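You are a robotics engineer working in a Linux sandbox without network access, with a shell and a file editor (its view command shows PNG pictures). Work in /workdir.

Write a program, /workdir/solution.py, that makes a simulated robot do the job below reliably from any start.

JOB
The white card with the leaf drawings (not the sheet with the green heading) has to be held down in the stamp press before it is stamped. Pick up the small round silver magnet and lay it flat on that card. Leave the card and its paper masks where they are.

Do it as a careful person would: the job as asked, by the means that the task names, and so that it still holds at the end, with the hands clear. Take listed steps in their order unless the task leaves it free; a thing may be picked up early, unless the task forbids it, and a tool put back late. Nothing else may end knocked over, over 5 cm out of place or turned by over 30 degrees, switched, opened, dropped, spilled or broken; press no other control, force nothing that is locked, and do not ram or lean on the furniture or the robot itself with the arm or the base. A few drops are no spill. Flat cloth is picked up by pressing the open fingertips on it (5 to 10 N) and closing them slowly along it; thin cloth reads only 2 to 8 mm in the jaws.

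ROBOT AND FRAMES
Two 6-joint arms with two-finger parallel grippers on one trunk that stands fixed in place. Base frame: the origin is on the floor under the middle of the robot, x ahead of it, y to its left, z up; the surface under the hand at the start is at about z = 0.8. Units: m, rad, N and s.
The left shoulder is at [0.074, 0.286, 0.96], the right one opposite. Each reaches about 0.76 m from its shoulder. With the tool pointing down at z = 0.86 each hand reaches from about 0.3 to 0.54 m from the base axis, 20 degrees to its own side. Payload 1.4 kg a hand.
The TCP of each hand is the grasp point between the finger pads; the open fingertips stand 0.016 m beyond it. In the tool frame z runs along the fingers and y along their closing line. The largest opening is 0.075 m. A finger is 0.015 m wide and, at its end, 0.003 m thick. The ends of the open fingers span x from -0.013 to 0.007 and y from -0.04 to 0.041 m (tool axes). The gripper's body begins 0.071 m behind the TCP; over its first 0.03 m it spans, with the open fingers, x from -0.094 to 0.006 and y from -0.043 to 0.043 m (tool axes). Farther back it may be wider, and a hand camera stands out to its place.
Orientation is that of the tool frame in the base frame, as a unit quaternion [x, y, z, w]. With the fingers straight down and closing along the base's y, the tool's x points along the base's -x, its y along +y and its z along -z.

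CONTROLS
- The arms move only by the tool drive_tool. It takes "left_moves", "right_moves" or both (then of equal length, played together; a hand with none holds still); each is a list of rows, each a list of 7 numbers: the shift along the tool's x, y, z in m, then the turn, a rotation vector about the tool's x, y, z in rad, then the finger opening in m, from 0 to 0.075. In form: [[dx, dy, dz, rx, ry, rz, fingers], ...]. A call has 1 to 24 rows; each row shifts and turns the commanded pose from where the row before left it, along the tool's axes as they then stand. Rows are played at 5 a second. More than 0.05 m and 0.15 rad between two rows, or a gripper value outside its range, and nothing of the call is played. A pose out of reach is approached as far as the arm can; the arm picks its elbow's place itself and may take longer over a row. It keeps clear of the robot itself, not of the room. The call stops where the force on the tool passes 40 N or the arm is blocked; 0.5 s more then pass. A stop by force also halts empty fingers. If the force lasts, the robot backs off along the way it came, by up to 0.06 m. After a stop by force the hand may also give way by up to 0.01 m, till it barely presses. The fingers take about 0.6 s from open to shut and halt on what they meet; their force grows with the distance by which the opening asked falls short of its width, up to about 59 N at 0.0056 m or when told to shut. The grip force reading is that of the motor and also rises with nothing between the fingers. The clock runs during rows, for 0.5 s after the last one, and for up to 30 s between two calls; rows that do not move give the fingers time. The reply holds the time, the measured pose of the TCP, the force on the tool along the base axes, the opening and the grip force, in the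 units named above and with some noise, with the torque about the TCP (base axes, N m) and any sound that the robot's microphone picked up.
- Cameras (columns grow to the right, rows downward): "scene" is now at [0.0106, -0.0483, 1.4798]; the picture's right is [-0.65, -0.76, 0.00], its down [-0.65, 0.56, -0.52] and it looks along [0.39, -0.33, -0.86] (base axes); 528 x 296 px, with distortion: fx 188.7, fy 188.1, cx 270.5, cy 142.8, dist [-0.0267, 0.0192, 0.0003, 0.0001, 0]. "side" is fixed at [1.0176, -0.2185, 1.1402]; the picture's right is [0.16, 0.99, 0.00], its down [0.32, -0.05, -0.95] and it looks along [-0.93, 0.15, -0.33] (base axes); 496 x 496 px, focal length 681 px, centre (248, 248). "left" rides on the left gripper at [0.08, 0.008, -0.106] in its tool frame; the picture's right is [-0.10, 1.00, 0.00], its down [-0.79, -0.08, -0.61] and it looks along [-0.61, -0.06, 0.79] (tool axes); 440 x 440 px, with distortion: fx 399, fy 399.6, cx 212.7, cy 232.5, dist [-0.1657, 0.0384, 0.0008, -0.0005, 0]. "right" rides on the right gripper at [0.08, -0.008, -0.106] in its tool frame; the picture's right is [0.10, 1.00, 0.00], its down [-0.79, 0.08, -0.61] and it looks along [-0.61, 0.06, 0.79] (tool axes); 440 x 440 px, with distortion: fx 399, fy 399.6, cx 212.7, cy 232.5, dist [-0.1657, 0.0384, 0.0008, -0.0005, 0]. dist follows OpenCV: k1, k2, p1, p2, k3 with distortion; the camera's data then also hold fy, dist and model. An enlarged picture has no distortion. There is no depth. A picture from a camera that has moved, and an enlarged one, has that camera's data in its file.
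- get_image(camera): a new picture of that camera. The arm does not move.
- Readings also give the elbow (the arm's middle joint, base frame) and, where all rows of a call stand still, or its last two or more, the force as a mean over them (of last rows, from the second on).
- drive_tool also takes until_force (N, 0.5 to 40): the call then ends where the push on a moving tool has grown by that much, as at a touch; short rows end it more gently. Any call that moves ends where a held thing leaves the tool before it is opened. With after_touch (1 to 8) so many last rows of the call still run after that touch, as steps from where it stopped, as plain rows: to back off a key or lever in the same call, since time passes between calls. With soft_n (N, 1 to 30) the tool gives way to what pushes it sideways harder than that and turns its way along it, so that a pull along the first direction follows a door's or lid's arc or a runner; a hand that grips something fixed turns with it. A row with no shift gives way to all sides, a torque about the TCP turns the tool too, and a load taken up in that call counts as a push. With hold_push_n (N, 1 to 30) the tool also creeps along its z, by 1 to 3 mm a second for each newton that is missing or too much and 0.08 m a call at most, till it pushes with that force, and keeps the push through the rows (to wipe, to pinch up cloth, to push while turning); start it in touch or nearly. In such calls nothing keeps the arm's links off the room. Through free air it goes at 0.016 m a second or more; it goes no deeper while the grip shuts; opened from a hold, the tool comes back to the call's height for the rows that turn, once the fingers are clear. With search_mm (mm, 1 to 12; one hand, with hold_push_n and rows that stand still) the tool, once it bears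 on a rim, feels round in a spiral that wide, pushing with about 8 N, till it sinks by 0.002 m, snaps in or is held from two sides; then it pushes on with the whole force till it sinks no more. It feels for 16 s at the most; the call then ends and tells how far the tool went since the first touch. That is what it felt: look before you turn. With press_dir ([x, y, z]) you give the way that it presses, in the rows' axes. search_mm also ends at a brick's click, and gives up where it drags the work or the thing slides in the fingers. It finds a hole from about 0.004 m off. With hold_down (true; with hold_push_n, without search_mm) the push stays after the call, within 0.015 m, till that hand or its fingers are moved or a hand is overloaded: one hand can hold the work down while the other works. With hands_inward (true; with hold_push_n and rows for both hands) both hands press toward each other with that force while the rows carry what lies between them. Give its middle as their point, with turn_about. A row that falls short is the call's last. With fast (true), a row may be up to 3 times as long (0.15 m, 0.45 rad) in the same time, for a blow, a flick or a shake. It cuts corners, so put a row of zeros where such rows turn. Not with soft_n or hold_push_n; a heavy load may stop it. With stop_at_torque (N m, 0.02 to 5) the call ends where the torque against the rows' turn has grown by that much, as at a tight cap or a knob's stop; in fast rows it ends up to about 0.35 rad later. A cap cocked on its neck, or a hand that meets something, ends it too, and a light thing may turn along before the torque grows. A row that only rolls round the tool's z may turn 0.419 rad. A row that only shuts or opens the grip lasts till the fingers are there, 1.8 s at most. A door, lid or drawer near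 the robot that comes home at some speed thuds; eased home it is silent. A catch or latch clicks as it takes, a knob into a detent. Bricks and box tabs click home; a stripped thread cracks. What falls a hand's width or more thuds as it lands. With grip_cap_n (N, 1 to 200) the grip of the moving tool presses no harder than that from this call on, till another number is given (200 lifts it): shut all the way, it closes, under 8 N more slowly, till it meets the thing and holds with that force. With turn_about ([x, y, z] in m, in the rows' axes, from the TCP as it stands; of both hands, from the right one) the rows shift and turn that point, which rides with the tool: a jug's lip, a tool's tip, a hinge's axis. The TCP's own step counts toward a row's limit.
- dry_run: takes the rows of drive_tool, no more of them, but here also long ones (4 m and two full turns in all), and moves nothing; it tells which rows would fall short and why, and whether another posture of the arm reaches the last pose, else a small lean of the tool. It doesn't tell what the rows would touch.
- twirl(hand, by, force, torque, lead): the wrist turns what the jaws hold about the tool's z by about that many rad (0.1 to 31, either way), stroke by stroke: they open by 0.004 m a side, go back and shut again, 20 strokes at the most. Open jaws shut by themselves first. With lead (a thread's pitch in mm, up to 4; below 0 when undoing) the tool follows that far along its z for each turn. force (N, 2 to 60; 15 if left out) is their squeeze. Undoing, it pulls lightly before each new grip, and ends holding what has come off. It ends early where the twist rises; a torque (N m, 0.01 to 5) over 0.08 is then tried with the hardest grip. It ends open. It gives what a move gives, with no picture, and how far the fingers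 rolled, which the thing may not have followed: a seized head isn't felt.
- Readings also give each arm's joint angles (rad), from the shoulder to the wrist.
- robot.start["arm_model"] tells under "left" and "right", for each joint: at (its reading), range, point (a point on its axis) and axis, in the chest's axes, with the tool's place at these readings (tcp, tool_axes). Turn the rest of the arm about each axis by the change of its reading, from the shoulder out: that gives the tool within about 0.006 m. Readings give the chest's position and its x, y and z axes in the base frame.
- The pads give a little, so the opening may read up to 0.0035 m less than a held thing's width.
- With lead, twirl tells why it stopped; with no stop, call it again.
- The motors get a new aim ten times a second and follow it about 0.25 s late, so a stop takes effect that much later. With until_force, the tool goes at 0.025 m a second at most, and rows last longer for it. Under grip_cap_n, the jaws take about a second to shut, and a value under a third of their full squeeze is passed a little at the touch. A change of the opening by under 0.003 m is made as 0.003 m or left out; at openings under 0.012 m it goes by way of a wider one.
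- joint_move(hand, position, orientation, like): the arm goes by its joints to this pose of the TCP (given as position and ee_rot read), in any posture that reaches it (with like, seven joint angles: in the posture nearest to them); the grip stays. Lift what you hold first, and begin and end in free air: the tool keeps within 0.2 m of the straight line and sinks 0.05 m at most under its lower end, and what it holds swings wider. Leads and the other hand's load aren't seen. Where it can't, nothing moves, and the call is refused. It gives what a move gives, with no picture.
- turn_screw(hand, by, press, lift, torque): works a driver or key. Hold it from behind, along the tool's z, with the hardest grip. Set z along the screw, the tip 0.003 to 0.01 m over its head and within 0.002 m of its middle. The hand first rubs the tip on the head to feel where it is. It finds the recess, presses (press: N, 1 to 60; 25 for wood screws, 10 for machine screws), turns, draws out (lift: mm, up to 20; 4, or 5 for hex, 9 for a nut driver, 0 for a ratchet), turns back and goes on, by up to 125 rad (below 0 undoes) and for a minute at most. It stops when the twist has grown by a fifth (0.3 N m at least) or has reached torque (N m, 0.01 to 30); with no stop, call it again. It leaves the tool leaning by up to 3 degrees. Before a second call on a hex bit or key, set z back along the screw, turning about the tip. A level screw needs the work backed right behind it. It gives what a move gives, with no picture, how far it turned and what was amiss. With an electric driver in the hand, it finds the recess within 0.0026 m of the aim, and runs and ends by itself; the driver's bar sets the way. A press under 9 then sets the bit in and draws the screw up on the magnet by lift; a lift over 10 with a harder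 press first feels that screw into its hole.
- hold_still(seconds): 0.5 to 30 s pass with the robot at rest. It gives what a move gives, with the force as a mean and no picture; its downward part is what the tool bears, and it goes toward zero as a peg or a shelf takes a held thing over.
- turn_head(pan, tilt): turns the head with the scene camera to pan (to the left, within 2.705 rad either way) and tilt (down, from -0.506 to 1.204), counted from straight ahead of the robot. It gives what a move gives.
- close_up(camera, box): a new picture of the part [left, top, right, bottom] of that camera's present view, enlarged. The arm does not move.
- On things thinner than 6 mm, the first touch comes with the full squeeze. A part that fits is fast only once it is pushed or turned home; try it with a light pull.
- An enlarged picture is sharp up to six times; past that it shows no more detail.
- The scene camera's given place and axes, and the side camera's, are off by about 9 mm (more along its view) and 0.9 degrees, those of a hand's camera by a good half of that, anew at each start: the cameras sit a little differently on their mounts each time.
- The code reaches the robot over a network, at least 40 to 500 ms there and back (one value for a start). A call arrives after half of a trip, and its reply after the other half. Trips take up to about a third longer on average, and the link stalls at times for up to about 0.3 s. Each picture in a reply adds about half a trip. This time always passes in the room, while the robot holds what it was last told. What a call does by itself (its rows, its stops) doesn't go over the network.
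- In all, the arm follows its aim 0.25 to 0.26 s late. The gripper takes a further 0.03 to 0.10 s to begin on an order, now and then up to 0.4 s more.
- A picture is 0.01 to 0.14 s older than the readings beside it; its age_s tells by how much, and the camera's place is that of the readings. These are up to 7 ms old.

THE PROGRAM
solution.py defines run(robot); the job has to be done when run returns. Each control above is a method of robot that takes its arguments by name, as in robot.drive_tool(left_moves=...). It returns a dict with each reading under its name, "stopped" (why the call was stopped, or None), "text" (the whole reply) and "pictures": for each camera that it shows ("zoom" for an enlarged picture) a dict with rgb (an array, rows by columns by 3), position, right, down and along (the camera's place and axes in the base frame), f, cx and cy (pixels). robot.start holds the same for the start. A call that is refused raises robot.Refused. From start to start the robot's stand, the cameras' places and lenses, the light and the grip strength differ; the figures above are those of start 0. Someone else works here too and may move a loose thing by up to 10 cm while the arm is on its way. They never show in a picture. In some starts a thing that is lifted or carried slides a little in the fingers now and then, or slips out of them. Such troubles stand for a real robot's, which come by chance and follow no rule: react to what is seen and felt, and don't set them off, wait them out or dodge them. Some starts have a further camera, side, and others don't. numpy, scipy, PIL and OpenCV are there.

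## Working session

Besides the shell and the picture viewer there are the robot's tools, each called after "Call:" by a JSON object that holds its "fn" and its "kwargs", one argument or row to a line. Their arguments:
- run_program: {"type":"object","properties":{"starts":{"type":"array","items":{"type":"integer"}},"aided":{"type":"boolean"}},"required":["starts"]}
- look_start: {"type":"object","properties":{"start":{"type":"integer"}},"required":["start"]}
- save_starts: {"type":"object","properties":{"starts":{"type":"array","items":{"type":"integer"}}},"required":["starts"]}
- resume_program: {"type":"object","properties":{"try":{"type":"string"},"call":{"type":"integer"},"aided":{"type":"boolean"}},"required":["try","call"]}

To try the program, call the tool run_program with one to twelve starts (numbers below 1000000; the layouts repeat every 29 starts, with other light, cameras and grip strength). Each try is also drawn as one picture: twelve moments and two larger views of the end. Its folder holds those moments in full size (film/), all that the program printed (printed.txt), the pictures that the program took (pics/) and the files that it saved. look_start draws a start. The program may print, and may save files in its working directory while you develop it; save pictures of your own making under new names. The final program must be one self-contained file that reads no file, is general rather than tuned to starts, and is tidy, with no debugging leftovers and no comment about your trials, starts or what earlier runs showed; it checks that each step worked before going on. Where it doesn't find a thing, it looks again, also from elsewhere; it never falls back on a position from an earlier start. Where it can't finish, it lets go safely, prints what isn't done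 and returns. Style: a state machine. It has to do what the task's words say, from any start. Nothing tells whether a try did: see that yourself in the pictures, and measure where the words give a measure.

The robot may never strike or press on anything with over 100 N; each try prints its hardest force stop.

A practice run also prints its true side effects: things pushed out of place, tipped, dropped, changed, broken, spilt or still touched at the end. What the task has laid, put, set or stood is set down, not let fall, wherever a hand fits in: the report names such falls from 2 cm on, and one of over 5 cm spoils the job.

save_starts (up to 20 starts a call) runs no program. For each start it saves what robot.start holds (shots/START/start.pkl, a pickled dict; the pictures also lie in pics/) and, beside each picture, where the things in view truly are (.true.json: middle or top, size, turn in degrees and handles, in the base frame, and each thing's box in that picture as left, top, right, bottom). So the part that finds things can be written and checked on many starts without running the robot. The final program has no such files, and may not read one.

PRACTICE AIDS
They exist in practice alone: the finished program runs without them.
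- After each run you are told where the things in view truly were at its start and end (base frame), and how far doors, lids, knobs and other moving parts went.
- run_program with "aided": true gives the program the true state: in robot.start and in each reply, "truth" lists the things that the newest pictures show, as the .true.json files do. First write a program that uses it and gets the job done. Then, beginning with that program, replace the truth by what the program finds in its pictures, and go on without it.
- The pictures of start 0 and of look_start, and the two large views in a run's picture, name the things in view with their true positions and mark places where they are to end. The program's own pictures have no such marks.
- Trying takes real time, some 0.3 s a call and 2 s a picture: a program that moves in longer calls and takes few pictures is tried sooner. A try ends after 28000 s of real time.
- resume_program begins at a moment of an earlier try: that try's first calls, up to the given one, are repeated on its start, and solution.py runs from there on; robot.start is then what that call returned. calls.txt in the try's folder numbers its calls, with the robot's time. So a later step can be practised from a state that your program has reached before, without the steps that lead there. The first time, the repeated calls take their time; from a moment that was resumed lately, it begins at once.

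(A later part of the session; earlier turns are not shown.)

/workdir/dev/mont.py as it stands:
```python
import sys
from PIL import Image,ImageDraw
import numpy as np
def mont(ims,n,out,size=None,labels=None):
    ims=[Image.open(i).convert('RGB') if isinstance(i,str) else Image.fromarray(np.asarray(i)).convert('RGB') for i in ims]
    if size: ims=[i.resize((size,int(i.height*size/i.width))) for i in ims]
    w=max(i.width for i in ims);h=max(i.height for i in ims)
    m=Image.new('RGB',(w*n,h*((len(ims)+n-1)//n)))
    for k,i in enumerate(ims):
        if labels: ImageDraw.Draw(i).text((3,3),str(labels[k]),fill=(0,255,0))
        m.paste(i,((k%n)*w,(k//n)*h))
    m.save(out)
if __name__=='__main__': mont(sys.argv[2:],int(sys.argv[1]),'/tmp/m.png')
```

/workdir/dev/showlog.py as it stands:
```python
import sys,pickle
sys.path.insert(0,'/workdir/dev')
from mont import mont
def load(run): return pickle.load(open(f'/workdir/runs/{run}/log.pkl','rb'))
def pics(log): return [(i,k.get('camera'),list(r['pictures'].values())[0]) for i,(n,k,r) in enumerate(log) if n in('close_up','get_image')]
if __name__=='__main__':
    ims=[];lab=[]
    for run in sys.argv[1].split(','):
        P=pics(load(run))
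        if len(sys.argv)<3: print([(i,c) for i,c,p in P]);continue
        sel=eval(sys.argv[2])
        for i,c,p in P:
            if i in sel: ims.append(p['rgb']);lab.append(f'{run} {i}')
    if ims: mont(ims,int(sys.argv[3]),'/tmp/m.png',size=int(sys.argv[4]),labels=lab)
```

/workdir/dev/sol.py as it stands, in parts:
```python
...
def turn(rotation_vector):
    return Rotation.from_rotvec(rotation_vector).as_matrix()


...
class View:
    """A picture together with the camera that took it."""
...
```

Call:
{"fn": "run_program", "kwargs": {
  "starts": [21,24,34,25],
  "aided": true
}}

```text
start 21: the program ran to its end; ended at 508 s after 268 calls; force stops 0; side effects: round magnet was let fall 4 cm into its place; picture: runs/011_start21/film.png
truly, at the start (base frame, m): round magnet middle [0.55, 0.05, 0.803], turned -90.0 degrees; leaf card middle [0.43, -0.065, 0.809], turned -90.0 degrees; big acorn mask middle [0.376, -0.041, 0.808], turned -90.0 degrees; round acorn mask middle [0.409, -0.071, 0.808], turned -90.0 degrees; slim acorn mask middle [0.399, -0.052, 0.808], turned -90.0 degrees; beech leaf mask middle [0.429, -0.094, 0.809], turned -90.0 degrees; stamp press middle [0.43, -0.072, 0.808], turned -90.0 degrees; clear press lid middle [0.43, -0.232, 0.811], turned to 180.6 degrees (shut 0.0, open 180.0); birch leaf mask middle [0.443, -0.055, 0.809], turned -90.0 degrees; maple leaf mask middle [0.474, -0.086, 0.809], turned -90.0 degrees; tweezers leg middle [0.573, -0.261, 0.807], turned to -0.0 degrees (shut 0.0, open 4.0); scrap dish middle [0.525, -0.415, 0.815], turned -90.0 degrees; rust card base middle [0.565, 0.325, 0.8], turned -93.0 degrees; woodgrain stamp middle [0.62, -0.318, 0.804], turned -87.0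 degrees; bone folder middle [0.576, 0.412, 0.803], turned -2.0 degrees; black craft mat middle [0.713, -0.063, 0.801], turned -90.0 degrees
truly, at the end (base frame, m): round magnet middle [0.543, 0.069, 0.803], turned -86.0 degrees; leaf card middle [0.43, -0.065, 0.809], turned -90.0 degrees; birch leaf mask middle [0.443, -0.055, 0.809], turned -90.0 degrees; maple leaf mask middle [0.474, -0.086, 0.809], turned -90.0 degrees; stamp press middle [0.43, -0.072, 0.808], turned -90.0 degrees; slim acorn mask middle [0.399, -0.052, 0.808], turned -90.0 degrees; round acorn mask middle [0.409, -0.071, 0.808], turned -90.0 degrees; big acorn mask middle [0.376, -0.041, 0.808], turned -90.0 degrees; beech leaf mask middle [0.429, -0.094, 0.809], turned -90.0 degrees; black craft mat middle [0.714, -0.063, 0.801], turned -90.0 degrees; rust card base middle [0.565, 0.325, 0.8], turned -93.0 degrees; clear press lid middle [0.43, -0.232, 0.811], turned to 180.6 degrees (shut 0.0, open 180.0); scrap dish middle [0.525, -0.415, 0.815], turned -90.0 degrees; orange ink pad lid middle [0.788, -0.005, 0.815], turned -99.0 degrees; orange ink pad middle [0.788, -0.005, 0.809], turned -99.0 degrees; brown ink pad lid middle [0.785, -0.105, 0.815], turned -84.0 degrees
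truly, parts that move: clear press lid turns from 0 (shut) to 180 (open) degrees: 180.6 at the start, 180.6 to 180.6 on the way, 180.6 at the end; tweezers leg turns from 0 (shut) to 4 (open) degrees: -0 at the start, -0 to -0 on the way, -0 at the end

start 24: the program ran to its end; ended at 526 s after 289 calls; force stops 0; side effects: none; picture: runs/011_start24/film.png
truly, at the start (base frame, m): round magnet middle [0.55, 0.05, 0.803], turned -90.0 degrees; leaf card middle [0.43, -0.065, 0.809], turned -90.0 degrees; big acorn mask middle [0.376, -0.041, 0.808], turned -90.0 degrees; slim acorn mask middle [0.399, -0.052, 0.808], turned -90.0 degrees; round acorn mask middle [0.409, -0.071, 0.808], turned -90.0 degrees; beech leaf mask middle [0.429, -0.094, 0.809], turned -90.0 degrees; stamp press middle [0.43, -0.072, 0.808], turned -90.0 degrees; birch leaf mask middle [0.443, -0.055, 0.809], turned -90.0 degrees; maple leaf mask middle [0.474, -0.086, 0.809], turned -90.0 degrees; clear press lid middle [0.43, -0.232, 0.811], turned to 180.6 degrees (shut 0.0, open 180.0); rust card base middle [0.565, 0.325, 0.8], turned -93.0 degrees; bone folder middle [0.576, 0.412, 0.803], turned -2.0 degrees
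truly, at the end (base frame, m): round magnet middle [0.553, 0.057, 0.803], turned -91.0 degrees; leaf card middle [0.43, -0.065, 0.809], turned -90.0 degrees; birch leaf mask middle [0.443, -0.055, 0.809], turned -90.0 degrees; maple leaf mask middle [0.474, -0.086, 0.809], turned -90.0 degrees; stamp press middle [0.43, -0.072, 0.808], turned -90.0 degrees; small acorn mask middle [0.662, -0.083, 0.802], turned -115.0 degrees; slim acorn mask middle [0.399, -0.052, 0.808], turned -90.0 degrees; round acorn mask middle [0.409, -0.071, 0.808], turned -90.0 degrees; beech leaf mask middle [0.429, -0.094, 0.809], turned -90.0 degrees; big acorn mask middle [0.376, -0.041, 0.808], turned -90.0 degrees; black craft mat middle [0.714, -0.063, 0.801], turned -90.0 degrees; orange ink pad lid middle [0.788, -0.005, 0.815], turned -99.0 degrees; orange ink pad middle [0.788, -0.005, 0.809], turned -99.0 degrees; clear press lid middle [0.43, -0.232, 0.811], turned to 180.6 degrees (shut 0.0, open 180.0); scrap dish middle [0.525, -0.415, 0.815], turned -90.0 degrees; rust card base middle [0.565, 0.325, 0.8], turned -93.0 degrees
truly, parts that move: clear press lid turns from 0 (shut) to 180 (open) degrees: 180.6 at the start, 180.6 to 180.6 on the way, 180.6 at the end; tweezers leg turns from 0 (shut) to 4 (open) degrees: -0 at the start, -0 to -0 on the way, -0 at the end

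start 34: the program ran to its end; ended at 473 s after 252 calls; force stops 0; side effects: round magnet was let fall 3 cm into its place; picture: runs/011_start34/film.png
truly, at the start (base frame, m): round magnet middle [0.55, 0.05, 0.803], turned -90.0 degrees; leaf card middle [0.43, -0.065, 0.809], turned -90.0 degrees; big acorn mask middle [0.376, -0.041, 0.808], turned -90.0 degrees; round acorn mask middle [0.409, -0.071, 0.808], turned -90.0 degrees; slim acorn mask middle [0.399, -0.052, 0.808], turned -90.0 degrees; beech leaf mask middle [0.429, -0.094, 0.809], turned -90.0 degrees; stamp press middle [0.43, -0.072, 0.808], turned -90.0 degrees; clear press lid middle [0.43, -0.232, 0.811], turned to 180.6 degrees (shut 0.0, open 180.0); birch leaf mask middle [0.443, -0.055, 0.809], turned -90.0 degrees; maple leaf mask middle [0.474, -0.086, 0.809], turned -90.0 degrees; rust card base middle [0.565, 0.325, 0.8], turned -93.0 degrees; scrap dish middle [0.525, -0.415, 0.815], turned -90.0 degrees; bone folder middle [0.576, 0.412, 0.803], turned -2.0 degrees; black craft mat middle [0.713, -0.063, 0.801], turned -90.0 degrees
truly, at the end (base frame, m): round magnet middle [0.548, 0.097, 0.803], turned -87.0 degrees; leaf card middle [0.43, -0.065, 0.809], turned -90.0 degrees; birch leaf mask middle [0.443, -0.055, 0.809], turned -90.0 degrees; rust card base middle [0.565, 0.325, 0.8], turned -93.0 degrees; maple leaf mask middle [0.474, -0.086, 0.809], turned -90.0 degrees; stamp press middle [0.43, -0.072, 0.808], turned -90.0 degrees; slim acorn mask middle [0.399, -0.052, 0.808], turned -90.0 degrees; big acorn mask middle [0.376, -0.041, 0.808], turned -90.0 degrees; round acorn mask middle [0.409, -0.071, 0.808], turned -90.0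 degrees; beech leaf mask middle [0.429, -0.094, 0.809], turned -90.0 degrees; black craft mat middle [0.714, -0.063, 0.801], turned -90.0 degrees; clear press lid middle [0.43, -0.232, 0.811], turned to 180.6 degrees (shut 0.0, open 180.0); scrap dish middle [0.525, -0.415, 0.815], turned -90.0 degrees; orange ink pad lid middle [0.788, -0.005, 0.815], turned -99.0 degrees; orange ink pad middle [0.788, -0.005, 0.809], turned -99.0 degrees; card tray middle [0.745, 0.335, 0.807], turned -90.0 degrees
truly, parts that move: clear press lid turns from 0 (shut) to 180 (open) degrees: 180.6 at the start, 180.6 to 180.6 on the way, 180.6 at the end; tweezers leg turns from 0 (shut) to 4 (open) degrees: -0 at the start, -0 to -0 on the way, -0 at the end

start 25: the program ran to its end; ended at 578 s after 314 calls; force stops 0; side effects: none; picture: runs/011_start25/film.png
truly, at the start (base frame, m): round magnet middle [0.55, 0.05, 0.803], turned -90.0 degrees; leaf card middle [0.43, -0.065, 0.809], turned -90.0 degrees; big acorn mask middle [0.376, -0.041, 0.808], turned -90.0 degrees; round acorn mask middle [0.409, -0.071, 0.808], turned -90.0 degrees; slim acorn mask middle [0.399, -0.052, 0.808], turned -90.0 degrees; beech leaf mask middle [0.429, -0.094, 0.809], turned -90.0 degrees; stamp press middle [0.43, -0.072, 0.808], turned -90.0 degrees; birch leaf mask middle [0.443, -0.055, 0.809], turned -90.0 degrees; clear press lid middle [0.43, -0.232, 0.811], turned to 180.6 degrees (shut 0.0, open 180.0); maple leaf mask middle [0.474, -0.086, 0.809], turned -90.0 degrees; tweezers leg middle [0.573, -0.261, 0.807], turned to -0.0 degrees (shut 0.0, open 4.0); scrap dish middle [0.525, -0.415, 0.815], turned -90.0 degrees; woodgrain stamp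 middle [0.62, -0.318, 0.804], turned -87.0 degrees; rust card base middle [0.565, 0.325, 0.8], turned -93.0 degrees; black craft mat middle [0.713, -0.063, 0.801], turned -90.0 degrees
truly, at the end (base frame, m): round magnet middle [0.546, 0.072, 0.803], turned -88.0 degrees; leaf card middle [0.43, -0.065, 0.809], turned -90.0 degrees; birch leaf mask middle [0.443, -0.055, 0.809], turned -90.0 degrees; maple leaf mask middle [0.474, -0.086, 0.809], turned -90.0 degrees; stamp press middle [0.43, -0.072, 0.808], turned -90.0 degrees; round acorn mask middle [0.409, -0.071, 0.808], turned -90.0 degrees; beech leaf mask middle [0.429, -0.094, 0.809], turned -90.0 degrees; big acorn mask middle [0.376, -0.041, 0.808], turned -90.0 degrees; black craft mat middle [0.714, -0.063, 0.801], turned -90.0 degrees; orange ink pad lid middle [0.788, -0.005, 0.815], turned -99.0 degrees; orange ink pad middle [0.788, -0.005, 0.809], turned -99.0 degrees; rust card base middle [0.565, 0.325, 0.8], turned -93.0 degrees; clear press lid middle [0.43, -0.232, 0.811], turned to 180.6 degrees (shut 0.0, open 180.0); scrap dish middle [0.525, -0.415, 0.815], turned -90.0 degrees; brown ink pad lid middle [0.785, -0.105, 0.815], turned -84.0 degrees; brown ink pad middle [0.785, -0.105, 0.809], turned -84.0 degrees
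truly, parts that move: clear press lid turns from 0 (shut) to 180 (open) degrees: 180.6 at the start, 180.6 to 180.6 on the way, 180.6 at the end; tweezers leg turns from 0 (shut) to 4 (open) degrees: -0 at the start, -0 to -0 on the way, -0 at the end
```

```bash
cd /workdir; grep RES runs/011_*/out.txt | cut -c10-
```

```text
start21/out.txt:RES ok 12 [(-7, -6, 1, 17.8), (-7, -7, 1, 17.8), (-7, -7, 1, 17.8), (-7, -8, 2, 17.6)]
start21/out.txt:RES ok 30 [(-5, -7, 1, 17.4), (-5, -6, 1, 17.4), (-5, -7, 1, 17.4), (-6, -6, 1, 17.4)]
start21/out.txt:RES ok 6 [(-4, -6, 2, 17.8), (-4, -6, 3, 17.8), (-5, -6, 3, 17.8), (-4, -6, 3, 17.8)]
start21/out.txt:RES lost 12 after 13 s 2 stopped in row 9 ( [(-6, -7, 1, 17.6)] [534.9, 129.2, 840.3] (array([0.532, 0.116, 0.803]), 0)
start21/out.txt:RES ok 30 [(-6, -6, 1, 17.4), (-7, -6, 1, 17.4), (-6, -6, 1, 17.4), (-6, -6, 1, 17.4)]
start21/out.txt:RES lost 6 after 12 s 2 stopped in row 3 ( [(-6, -8, 0, 17.8)] [542.6, 83.7, 839.8] (array([0.543, 0.069, 0.803]), 0)
start24/out.txt:RES lost at lift
start24/out.txt:RES lost 12 after 9 s 1 stopped in row 5 ( [] [536.8, 155.1, 842.0] (array([0.533, 0.173, 0.803]), 0)
start24/out.txt:RES ok 30 [(-1, 0, 1, 17.5), (-1, 0, 1, 17.5), (-2, 1, 1, 17.5), (-1, 0, 1, 17.5)]
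start24/out.txt:RES lost 6 after 5 s 0 stopped in row 11  [] [536.8, 148.7, 834.1] (array([0.539, 0.123, 0.803]), 0)
start24/out.txt:RES lost 12 after 3 s 0 stopped in row 5 ( [] [537.9, 159.9, 834.5] (array([0.54 , 0.14 , 0.803]), 0)
start24/out.txt:RES ok 30 [(-1, 1, 1, 17.5), (0, 1, 0, 17.5), (-1, 0, 1, 17.5), (0, 1, 0, 17.5)]
start24/out.txt:RES ok 6 [(-1, 0, 0, 17.9), (-1, 1, 0, 17.9), (-1, -1, 1, 17.9), (-1, -2, 2, 17.9)]
start25/out.txt:RES ok 12 [(-5, -8, 1, 17.8), (-5, -8, 1, 17.8), (-5, -8, 1, 17.8), (-5, -9, 1, 17.8)]
start25/out.txt:RES ok 30 [(-6, -9, 1, 17.3), (-5, -8, 0, 17.3), (-6, -9, 0, 17.3), (-6, -9, 0, 17.3)]
start25/out.txt:RES ok 6 [(-7, -8, 1, 17.8), (-7, -8, 1, 17.8), (-7, -8, 1, 17.8), (-7, -9, 0, 17.8)]
start25/out.txt:RES ok 12 [(-4, -8, 1, 17.7), (-3, -8, 1, 17.7), (-3, -8, 1, 17.7), (-4, -8, 1, 17.7)]
start25/out.txt:RES lost 12 after 57 s 7 out of reach None [556.9, 57.8, 812.0] (array([0.557, 0.067, 0.803]), 0)
start25/out.txt:RES ok 30 [(-6, -8, 3, 17.3), (-6, -8, 2, 17.3), (-6, -9, 3, 17.3), (-6, -8, 3, 17.3)]
start25/out.txt:RES ok 6 [(-7, -8, 3, 17.8), (-6, -8, 3, 17.8), (-7, -7, 3, 17.8), (-7, -8, 3, 17.8)]
start34/out.txt:RES ok 12 [(-5, -5, 0, 17.7), (-5, -5, 0, 17.7), (-5, -5, 1, 17.7), (-5, -4, 0, 17.7)]
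start34/out.txt:RES ok 30 [(-4, -4, 0, 17.4), (-3, -4, 0, 17.4), (-4, -5, 1, 17.4), (-4, -5, 1, 17.4)]
start34/out.txt:RES lost 6 after 24 s 5 stopped in row 7 ( [(-5, -5, 1, 17.7), (-5, -5, 1, 17.7)] [541.3, 138.4, 849.7] (array([0.534, 0.162, 0.803]), 0)
start34/out.txt:RES lost 12 after 11 s 2 stopped in row 12  [(-4, -7, 1, 17.4)] [533.3, 166.9, 835.2] (array([0.538, 0.149, 0.803]), 0)
start34/out.txt:RES ok 30 [(-7, -5, 0, 17.4), (-6, -5, 0, 17.4), (-6, -5, 1, 17.4), (-7, -5, 0, 17.4)]
start34/out.txt:RES lost 6 after 3 s 0 stopped in row 7 ( [] [545.0, 117.3, 837.2] (array([0.548, 0.097, 0.803]), 0)
```

```bash
cd /workdir && cat > dev/mkset.py <<'E'
import sys,glob,re,pickle,json,os
sys.path.insert(0,'/workdir/dev')
import numpy as np
from PIL import Image
from sol import *
from showlog import load
out=[]
for d in sorted(glob.glob('/workdir/runs/0*')):
    run=d.split('/')[-1]
    if int(run[:3])<7 or not os.path.exists(d+'/log.pkl') or not os.path.exists(d+'/out.txt'): continue
    log=load(run);tips={};lean={'left':np.eye(3),'right':np.eye(3)};state=None
    for l in open(d+'/out.txt'):
        w=l.split()
        if not w: continue
        if w[0]=='STATE': state=w[1]
        elif w[0]=='pic':
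            i,cam=int(w[1]),w[2];rest=l.split(cam)[1].strip();truth=eval(rest) if rest else None
            if i>=len(log): break
            if cam=='scene': out.append(dict(run=run,i=i,cam=cam,state=state,pic=log[i][2]['pictures']['zoom'],truth=truth))
        elif w[0]=='find_tip' and w[1]!='None': tips[cam]=np.array(eval(l.split('find_tip')[1]))/1000
        elif w[0]=='find_lean' and w[1]!='None': lean[cam]=turn(np.radians([float(x) for x in l.split('[')[1].split(']')[0].split()]))
        elif w[0]=='look':
            tip=np.array(eval(l.split('tip')[1]))/1000
            p=dict(log[i][2]['pictures']['zoom']);v=View(p);ax=lean[cam]@v.axes
            p.update(right=ax[:,0],down=ax[:,1],along=ax[:,2],position=tip-ax@tips[cam])
            gap=[e[2][cam+'_finger_gap'] for e in log[:i] if cam+'_finger_gap' in e[2]][-1]
            out.append(dict(run=run,i=i,cam=cam,state=state,pic=p,truth=truth,tip=tip,gap=gap,wide=v.focal<700))
pickle.dump(out,open('/workdir/dev/set.pkl','wb'));print(len(out),sum(o['cam']!='scene' for o in out))
E
python dev/mkset.py; python - <<'E'
import sys;sys.path.insert(0,'/workdir/dev')
from showlog import load
L=load('011_start25')
for i,(n,k,r) in enumerate(L):
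    if 'out of reach' in r['text']: print(i,k,[l for l in r['text'].split('\n') if 'reach' in l],r['left_joint angles'])
E
grep -B14 'out of reach' runs/011_start25/out.txt | cut -c1-100; nproc; cat keep24/059_zoom.json | head -c 600
```

```text
702 358
201 {'left_moves': [[0.0, 0.0, 0.0, 0.0, 0.0, 0.0, 0.0208], [0.0, 0.0, 0.0, 0.0, 0.0, 0.0, 0.0239], [0.0, 0.0, 0.0, 0.0, 0.0, 0.0, 0.027], [0.0, 0.0, 0.0, 0.0, 0.0, 0.0, 0.027], [0.0, 0.0, 0.0, 0.0, 0.0, 0.0, 0.027]], 'grip_cap_n': 12.0} ["left hand out of reach, approached as far as the arm can: row 1 (row 1: the arm can't take that pose from this posture; short by 0.0 m and 0.052 rad)"] [0.457, 0.949, 0.0, 1.066, 0.667, 1.58, 0.0]
    swing out 2.4 -> [552.2, 59.7, 827.2] lag 4.3 f 0.7
    swing out 1.7 -> [552.6, 59.5, 824.9] lag 1.5 f -0.1
    swing out 1.0 -> [555.2, 58.8, 826.1] lag 2.4 f -0.1
    swing out -1.0 -> [555.4, 58.2, 826.0] lag 2.6 f 1.0
    swing out -1.4 -> [554.4, 58.6, 825.6] lag 2.5 f 0.5
    swing z -3.0 -> [553.0, 59.8, 822.7] lag 2.7 f -0.3
    swing z -3.0 -> [552.8, 59.8, 821.1] lag 4.1 f 1.6
    swing z -3.0 -> [552.2, 59.7, 818.4] lag 4.4 f 0.8
    swing z -3.0 -> [550.4, 60.7, 814.5] lag 3.4 f 0.6
    swing z -3.0 -> [551.0, 60.8, 813.1] lag 5.0 f 1.3
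    swing z -3.0 -> [550.5, 61.1, 810.8] lag 5.7 f 1.3
    swing z -3.0 -> [552.3, 60.0, 810.7] lag 8.6 f 2.5
    swing z -3.0 -> [553.2, 59.4, 810.5] lag 11.4 f 2.2
    swing z -3.0 -> [555.2, 57.9, 810.6] lag 14.6 f 3.8
RES lost 12 after 57 s 7 out of reach None [556.9, 57.8, 812.0] (array([0.557, 0.067, 0.803]), 0)
2
{"position": [0.2056, -0.3884, 1.0125], "right": [0.3979, 0.9174, -0.0062], "down": [0.7242, -0.31, 0.6161], "along": [0.5633, -0.2495, -0.7877], "f": 570.5, "cx": 220.1, "cy": 314.4, "age_s": 0.036}
```

```bash
cd /workdir && cat dev/build.sh && cat dev/vis.py
```

```text
cd /workdir; cat dev/vis.py dev/hand.py dev/job.py > dev/sol.py; cat dev/sol.py "$@" > solution.py; python -m py_compile solution.py && wc -l solution.py
"""Pick up the round magnet and lay it flat on the leaf card in the stamp press.

The head camera finds card and magnet roughly. The hand camera then measures
everything against the hand's own fingertips, and heights are felt by touch.
Lengths are in metres, angles in radians and forces in newtons.
"""
from collections import namedtuple

import cv2
import numpy as np
from scipy import ndimage
from scipy.optimize import least_squares
from scipy.spatial.transform import Rotation

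UP = np.array([0.0, 0.0, 1.0])

# The things.
TABLE_Z = 0.801
CARD_Z = TABLE_Z + 0.008
CARD_SIZE = np.array([0.140, 0.108])
MAGNET_RADIUS = 0.0095
MAGNET_FACE_RADIUS = 0.00885
MAGNET_HEIGHT = 0.0024

# The hand. Its "tip" is the point midway between the fingertips' camera-side corners.
TIP_IN_TOOL = np.array([0.003, 0.0, 0.0155])
TIP_THICKNESS = 0.0034
WRIST_FROM_TIP = np.array([-0.047, 0.0, -0.256])
TILT_RANGE = np.radians([25.0, 42.0])
PARK_OPENING, PICK_OPENING, RELEASE_OPENING = 0.065, 0.034, 0.027
GRIP_FORCE = 12.0
TOUCH_FORCE = 2.8
CARRY_HEIGHT = 0.027

Disc = namedtuple("Disc", "centre radius score")
Card = namedtuple("Card", "centre axes")


def unit(vector):
    return vector / np.linalg.norm(vector, axis=-1, keepdims=True)


def turn(rotation_vector):
    return Rotation.from_rotvec(rotation_vector).as_matrix()


def at_height(points, z):
    points = np.asarray(points, float)[..., :2]
    return np.concatenate([points, np.full(points.shape[:-1] + (1,), z)], axis=-1)


class View:
    """A picture together with the camera that took it."""

    def __init__(self, picture):
        self.rgb = np.ascontiguousarray(picture["rgb"], dtype=np.uint8)
        self.position = np.array(picture["position"], float)
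        axes = np.column_stack([picture["right"], picture["down"], picture["along"]])
        self.axes = Rotation.from_matrix(axes).as_matrix()
        self.focal = float(picture["f"])
        self.middle = np.array([picture["cx"], picture["cy"]], float)
        self.size = np.array(self.rgb.shape[1::-1])

    def pixels(self, points):
        local = (np.asarray(points) - self.position) @ self.axes
        return self.middle + self.focal * local[..., :2] / np.maximum(local[..., 2:], 1e-3)

    def local_rays(self, pixels):
        return unit(at_height((np.asarray(pixels) - self.middle) / self.focal, 1.0))

    def slide(self, point, z):
        """Where the line of sight through the point meets the height z."""
        ray = point - self.position
        return self.position + ray * (z - self.position[2]) / ray[2]

    def sample(self, points):
        """Colours at a grid of points, and which of the points are in the picture."""
        pixels = self.pixels(points).astype(np.float32)
        seen = np.all((pixels >= 1) & (pixels <= self.size - 2), axis=-1)
        colours = cv2.remap(self.rgb.astype(np.float32), pixels, None, cv2.INTER_LINEAR,
                            borderMode=cv2.BORDER_REPLICATE)
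        return colours, seen

    def plan(self, centre, reach, step):
        """A level square round the centre as seen from above: points, colours, seen."""
        offsets = np.arange(-reach, reach, step)
        points = centre + at_height(np.stack(np.meshgrid(offsets, offsets), axis=-1), 0.0)
        return (points, *self.sample(points))


def find_tip(view, closing_line, gap):
    """The hand's tip in the camera's frame, from dark fingers on a bright ground."""
    grey = cv2.GaussianBlur(view.rgb.max(axis=2), (0, 0), 0.8)
    dark, bright = np.percentile(grey, [2, 60])
    labels = ndimage.label(grey < (dark + bright) / 2)[0]
    fingers = np.isin(labels, labels[-3]) & (labels > 0)
    if bright - dark < 40 or not fingers.any():
        return None
    closing = view.axes.T @ closing_line
    pixels = np.stack(np.indices(grey.shape)[::-1], axis=-1)
    outward = pixels @ unit(np.array([closing[1], -closing[0]])) / view.focal
    labels, count = ndimage.label(ndimage.binary_opening(fingers & (outward > outward[fingers].max() - 0.04)))
    if count != 2:
        return None
    ends = [pixels[end & (outward > outward[end].max() - 0.004)].mean(axis=0) for end in (labels == 1, labels == 2)]
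    first, second = view.local_rays(sorted(ends, key=lambda end: end[0]))
    span = closing * (gap + TIP_THICKNESS)
    ranges = np.linalg.lstsq(np.column_stack([-first, second]), span, rcond=None)[0]
    if np.linalg.norm(ranges[1] * second - ranges[0] * first - span) > 0.05 * gap:
        return None
    return (ranges[0] * first + ranges[1] * second) / 2


def find_lean(view):
    """The turn that sets the camera's axes level, from the square lines on the table."""
    segments = cv2.createLineSegmentDetector().detect(cv2.cvtColor(view.rgb, cv2.COLOR_RGB2GRAY))[0]
    if segments is None:
        return None
    ends = view.local_rays(segments.reshape(-1, 2, 2)) @ view.axes.T
    normals, middles = np.cross(ends[:, 0], ends[:, 1]), unit(ends.sum(axis=1))
    lengths = np.linalg.norm(normals, axis=1) * view.focal
    keep = (lengths > 14) & (middles[:, 2] < -0.2)
    normals, middles, lengths = unit(normals[keep]), middles[keep], np.minimum(lengths[keep], 80)
    if len(lengths) < 30:
        return None

    def misfits(guess):
        lines = (turn([guess[0], guess[1], 0]).T @ turn(guess[2] * UP))[:, :2]
        return normals @ lines / np.sqrt(1.001 - (middles @ lines) ** 2)

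    def nearer_misfit(guess):
        both = misfits(guess)
        return both[np.arange(len(both)), np.abs(both).argmin(axis=1)] * lengths

    def support(guess):
        return np.sum(lengths / (1 + (nearer_misfit(guess) / 0.5) ** 2))

    guesses = []
    for about_x in np.linspace(-0.15, 0.15, 11):
        for about_y in np.linspace(-0.15, 0.15, 11):
            level = normals @ turn([about_x, about_y, 0]).T
            heading = np.angle(np.sum(lengths * np.exp(4j * np.arctan2(level[:, 1], level[:, 0])))) / 4
            guesses += [[about_x, about_y, heading + extra] for extra in (-0.03, 0, 0.03)]
    best = least_squares(nearer_misfit, max(guesses, key=support), loss="cauchy", f_scale=0.3).x
    agreeing = (np.abs(misfits(best)) * lengths[:, None] < 0.6).sum(axis=0)
    if agreeing.min() < 15 or agreeing.sum() < 0.4 * len(lengths) or np.hypot(*best[:2]) > 0.22:
        return None
    return turn([best[0], best[1], 0])


def edge_field(colours, blur):
    """Edges as complex numbers of twice their direction, of size 0 (none) to 1 (clear)."""
    smooth = cv2.GaussianBlur(colours, (0, 0), blur)
    slope = cv2.Scharr(smooth, -1, 1, 0) + 1j * cv2.Scharr(smooth, -1, 0, 1)
    field = np.mean((slope / 32) ** 2, axis=2)
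    return field / (np.abs(field) + 9.0)


def round_spots(view, centre, reach, scales, count):
    """The most ring-like places of about the magnet's size, as (point, radius)."""
    step = 0.0007
    points, colours, seen = view.plan(centre, reach, step)
    field = edge_field(colours, 1.0) * ndimage.binary_erosion(seen, iterations=3)
    radii = MAGNET_FACE_RADIUS * np.asarray(scales)
    span = np.arange(-22, 23)
    grid = span[None, :] + 1j * span[:, None]
    answers = []
    for radius in radii:
        ring = np.exp(-0.5 * (np.abs(grid) - radius / step) ** 2)
        kernel = ring / ring.sum() * np.exp(2j * np.angle(grid))
        answers.append(cv2.filter2D(field.real, -1, kernel.real) + cv2.filter2D(field.imag, -1, kernel.imag))
    best, which = np.max(answers, axis=0), np.argmax(answers, axis=0)
    peaks = np.argwhere((best == ndimage.maximum_filter(best, 11)) & (best > 0.15))
    peaks = sorted(map(tuple, peaks), key=lambda peak: -best[peak])[:count]
    return [(points[peak], radii[which[peak]]) for peak in peaks]


def spokes_at(angles):
    return np.stack([np.cos(angles), np.sin(angles), np.zeros_like(angles)], axis=-1)


def contrast(view, points, directions):
    """How much the colour changes across each point of a grid, over about a pixel."""
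    half_step = directions * max(0.0003, 0.6 * np.linalg.norm(points[0, 0] - view.position) / view.focal)
    (ahead, seen), (behind, _) = view.sample(points + half_step), view.sample(points - half_step)
    return np.linalg.norm(cv2.GaussianBlur(ahead - behind, (0, 0), 1.0), axis=2) * seen


def fit_disc(view, centre, radius):
    """Fit a circle to the far side of a disc's top; its score is the share of rim seen all round."""
    away = centre - view.position
    spokes = spokes_at(np.arctan2(away[1], away[0]) + np.linspace(-1.9, 1.9, 80))[:, None]
    for band in (0.002, 0.0015):
        points = centre + spokes * (radius + np.arange(-band, band, 0.0001))[:, None]
        rim = points[np.arange(len(spokes)), contrast(view, points, spokes).argmax(axis=1), :2]
        fit = least_squares(lambda circle: np.linalg.norm(rim - circle[:2], axis=1) - circle[2],
                            [*centre[:2], radius], loss="cauchy", f_scale=0.0003, x_scale=0.001).x
        centre, radius = at_height(fit, centre[2]), fit[2]
    spokes = spokes_at(np.linspace(0, 2 * np.pi, 120, endpoint=False))[:, None]
    points = centre + spokes * (radius + np.linspace(-0.0007, 0.0007, 11))[:, None]
    across, along = (np.mean(contrast(view, points, way) ** 2, axis=1) for way in (spokes, np.cross(UP, spokes)))
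    return Disc(centre, radius, np.mean(across > 6 * along + 40))


def find_discs(view, centre, reach, slack=0.15):
    """Round things of the magnet's size near a point, the clearest first."""
    scales = np.linspace(1 - slack, 1 + slack, 5)
    discs = [fit_disc(view, *spot) for spot in round_spots(view, centre, reach, scales, 10)]
    sized = [disc for disc in discs if abs(disc.radius / MAGNET_FACE_RADIUS - 1) < slack]
    return sorted(sized, key=lambda disc: -disc.score)


def whiteness(colours):
    return cv2.GaussianBlur(colours.min(axis=2), (0, 0), 0.8)


def has_rulers(view, card):
    """Whether the press's yellow rulers lie beyond both ends of the card."""
    along, across = np.meshgrid(np.arange(0.070, 0.102, 0.002), np.linspace(-0.04, 0.04, 15))
    for sign in (-1, 1):
        colours = view.sample(card.centre + np.stack([sign * along, across], axis=-1) @ card.axes)[0]
        red, green, blue = np.moveaxis(colours, 2, 0)
        if np.mean((red > 70) & (green > 0.5 * red) & (blue < 0.62 * green), axis=0).max() < 0.6:
            return False
    return True


def find_card(view, centre, reach):
    """The white rectangle of the card's size that lies in the press."""
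    step = 0.001
    points, colours, seen = view.plan(at_height(centre, CARD_Z), reach, step)
    white = whiteness(colours) * seen
    found = []
    for level in np.linspace(0.35, 0.85, 6) * np.percentile(white, 99.5):
        patch = cv2.morphologyEx(np.uint8(white > level), cv2.MORPH_OPEN, np.ones((3, 3), np.uint8))
        for outline in cv2.findContours(patch, cv2.RETR_LIST, cv2.CHAIN_APPROX_SIMPLE)[0]:
            area = cv2.contourArea(outline) * step ** 2
            if not 0.65 < area / CARD_SIZE.prod() < 1.3:
                continue
            corners = points[0, 0] + at_height(cv2.boxPoints(cv2.minAreaRect(outline)) * step, 0.0)
            sides = np.array(sorted(np.diff(corners[:3], axis=0), key=np.linalg.norm, reverse=True))
            size = np.linalg.norm(sides, axis=1)
            misfit, card = np.abs(size / CARD_SIZE - 1).max(), Card(corners.mean(axis=0), unit(sides))
            if misfit < 0.12 and area > 0.75 * size.prod() and has_rulers(view, card):
                found.append((misfit - area / size.prod(), card))
    return min(found, key=lambda pair: pair[0])[1] if found else None


def inside_by(card, points):
    """How far points lie within the card's edges."""
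    return np.min(CARD_SIZE / 2 - np.abs((points - card.centre) @ card.axes.T), axis=-1)


def bare_room(view, card):
    """Points round the card, each one's distance from masks and edges, and the share of card seen."""
    step = 0.001
    points, colours, seen = view.plan(card.centre, 0.13, step)
    white, expected = whiteness(colours), (inside_by(card, points) > 0) & seen
    if not expected.any():
        return points, np.zeros(seen.shape), 0.0
    paper = seen & (white > 0.5 * np.percentile(white[expected], 85))
    ink = white < 0.93 * cv2.morphologyEx(white, cv2.MORPH_CLOSE, np.ones((7, 7), np.uint8))
    labels = ndimage.label(ndimage.binary_opening(paper & ~ink, iterations=2))[0]
    overlaps = np.bincount(labels[expected], minlength=2)[1:]
    bare = labels == overlaps.argmax() + 1
    return points, ndimage.distance_transform_edt(bare) * step, overlaps.max() / expected.sum()
```

```bash
cd /workdir && cat dev/hand.py
```

```text
class Camera:
    """One of the robot's cameras."""

    def __init__(self, robot, name):
        self.robot, self.name, self.whole = robot, name, View(robot.start["pictures"][name])

    def close_up(self, direction, spread):
        """A picture round a direction in the camera's frame; spread is the tangent of half its width."""
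        size, focal = self.whole.size, self.whole.focal
        half = size * min(spread * focal / size[0], 0.5)
        low = np.clip(self.whole.middle + focal * direction[:2] / direction[2] - half, 0, size - 2 * half)
        box = [int(edge) for edge in (*low, *(low + 2 * half))]
        return View(self.robot.close_up(camera=self.name, box=box)["pictures"]["zoom"])


class Halted(Exception):
    """A move was stopped before its end."""


def tool_axes(outward, tilt):
    """Fingers down and leaning outward, with their closing line level."""
    heading = np.arctan2(outward[1], outward[0])
    return Rotation.from_euler("ZY", [heading, -tilt]).as_matrix() @ np.diag([-1.0, 1.0, -1.0])


class Hand:
    """One arm with its gripper and camera. Places are those of its tip, as the joints read it."""

    def __init__(self, robot, side):
        self.robot, self.side, self.camera = robot, side, Camera(robot, side)
        joints = np.array(robot.start["arm_model"][side]["point"]) + robot.start["chest position"]
        self.shoulder = at_height(joints[0], joints[1, 2])
        self.shoulder_offset = np.linalg.norm(joints[1] - self.shoulder)
        self.arm_length = np.linalg.norm(np.diff(joints[1:5], axis=0), axis=1).sum()
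        self.lean, self.tip_in_camera = np.eye(3), None
        self.read(robot.start)
        self.aim, self.aim_axes, self.opening = self.tip, self.axes, PARK_OPENING

    def read(self, reply):
        self.axes = Rotation.from_quat(reply[f"{self.side}_ee_rot"]).as_matrix()
        self.tip = np.array(reply[f"{self.side}_position"]) + self.axes @ TIP_IN_TOOL
        self.gap = reply[f"{self.side}_finger_gap"]
        self.support = reply.get(f"{self.side}_mean force", reply[f"{self.side}_wrist_force"])[2]

    def holds(self):
        return self.opening == 0 and MAGNET_RADIUS < self.gap < 2.3 * MAGNET_RADIUS

    def outward(self, point):
        return unit(at_height(point - self.shoulder, 0.0))

    def pivot(self, point):
        """Where the shoulder's level axis lies when the arm points at the point."""
        return self.shoulder + self.shoulder_offset * self.outward(point)

    def tilt_for(self, point):
        """The least tilt of the tool that reaches the point with a bent elbow; infinite if none does."""
        for tilt in np.arange(*TILT_RANGE, 0.01):
            wrist = point + tool_axes(self.outward(point), tilt) @ WRIST_FROM_TIP
            if np.linalg.norm(wrist - self.pivot(point)) < 0.91 * self.arm_length:
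                return tilt
        return np.inf

    def axes_for(self, point, tilt):
        """Tool axes for work at a point, rolled so that the closing line is truly level."""
        outward = self.outward(point)
        axes = tool_axes(outward, tilt)
        return turn(-outward * (self.lean @ axes)[2, 1]) @ axes

    def landing(self, z):
        """Where the tip meets the height z when the shoulder alone lowers the arm."""
        way = np.cross(np.cross(UP, self.outward(self.tip)), self.tip - self.pivot(self.tip))
        return self.tip + way * (z - self.tip[2]) / way[2]

    def play(self, rows, **options):
        rows = rows + [[0.0] * 6 + [self.opening]] * 2
        for first in range(0, len(rows), 24):
            reply = self.robot.drive_tool(**{f"{self.side}_moves": rows[first:first + 24]}, **options)
            self.read(reply)
            if reply["stopped"] or "out of reach" in reply["text"]:
                self.aim, self.aim_axes = self.tip, self.axes
                raise Halted(reply["stopped"] or "out of reach")

    def move(self, tip, axes, step):
        """Send the tip along a straight line, by so long a step a row."""
        shift, swing = tip - self.aim, Rotation.from_matrix(self.aim_axes.T @ axes).as_rotvec()
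        count = int(max(np.linalg.norm(shift) / step, np.linalg.norm(swing) / 0.1)) + 1
        rows = []
        for index in range(count):
            now = self.aim_axes @ turn(swing * index / count)
            stride = now.T @ shift / count + TIP_IN_TOOL - turn(swing / count) @ TIP_IN_TOOL
            rows.append([*stride.tolist(), *(swing / count).tolist(), self.opening])
        self.play(rows)
        self.aim, self.aim_axes = tip, axes

    def set_jaws(self, opening):
        way = np.linspace(np.clip(self.gap, 0.0, PARK_OPENING), opening, 4)[1:]
        self.opening = opening
        self.play([[0.0] * 6 + [float(gap)] for gap in way], grip_cap_n=GRIP_FORCE)

    def swing(self, pivot, axis, way, distance, step=0.005):
        """Shift the tip along a way by one joint alone, so that the others stay as they stick."""
        rotation = turn(axis * distance / (np.cross(axis, self.aim - pivot) @ way))
        self.move(pivot + rotation @ (self.aim - pivot), rotation @ self.aim_axes, step)

    def nod(self, rise, step=0.005):
        self.swing(self.pivot(self.aim), np.cross(UP, self.outward(self.aim)), UP, rise, step)

    def rise_to(self, z):
        for _ in range(8):
            if self.tip[2] < z - 0.002:
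                self.nod(z - min(self.aim[2], self.tip[2]))

    def line_up(self, target):
        """Work off the joints' lag till lowering the arm would land the tip on the target."""
        outward = self.outward(target)
        sideways = np.cross(UP, outward)
        for _ in range(6):
            miss = target - self.landing(target[2])
            if self.tip[2] < target[2] + 0.004:
                return
            if abs(miss @ sideways) > 0.002:
                self.swing(self.shoulder, UP, sideways, 0.8 * miss @ sideways)
            elif abs(miss @ outward) > 0.0012:
                self.swing(self.aim + self.aim_axes @ WRIST_FROM_TIP, sideways, outward, 0.8 * miss @ outward)
            else:
                return

    def touch_down(self, target):
        """Sink toward the target in short steps till something bears the hand; False if not at its height."""
        heights = [self.tip[2]]
        while self.aim[2] > max(target[2] - 0.035, self.tip[2] - 0.025):
            if self.support < TOUCH_FORCE:
                self.line_up(target)
            self.nod(-0.003, step=0.002)
            heights.append(self.tip[2])
            stalled = len(heights) > 2 and heights[-3] - heights[-1] < 0.0015
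            if stalled and self.support > TOUCH_FORCE:
                break
        return abs(self.tip[2] - target[2]) < 0.006

    def park(self, heading=0.5, z=TABLE_Z + 0.09):
        """Stand aside, close to the robot and out of the head camera's way."""
        outward = spokes_at(heading * np.sign(self.shoulder[1]))
        self.move(at_height(self.shoulder + 0.25 * outward, z), tool_axes(outward, 0.0), 0.04)

    def calibrate(self):
        """See where the fingertips are from the camera."""
        view = self.camera.close_up(np.array([0.0, -0.15, 1.0]), 0.36)
        self.tip_in_camera = find_tip(view, self.axes[:, 1], self.gap)
        return self.tip_in_camera is not None

    def look(self, wide):
        """A picture round the fingertips, its camera set level and placed from the tip."""
        spread = 0.5 if wide else 0.22
        view = self.camera.close_up(self.tip_in_camera / self.tip_in_camera[2] - [0, 0.3 * spread, 0], spread)
        lean = find_lean(view) if wide else None
        if lean is not None:
            self.lean = lean
        view.axes = self.lean @ view.axes
        view.position = self.tip - view.axes @ self.tip_in_camera
        return view
```

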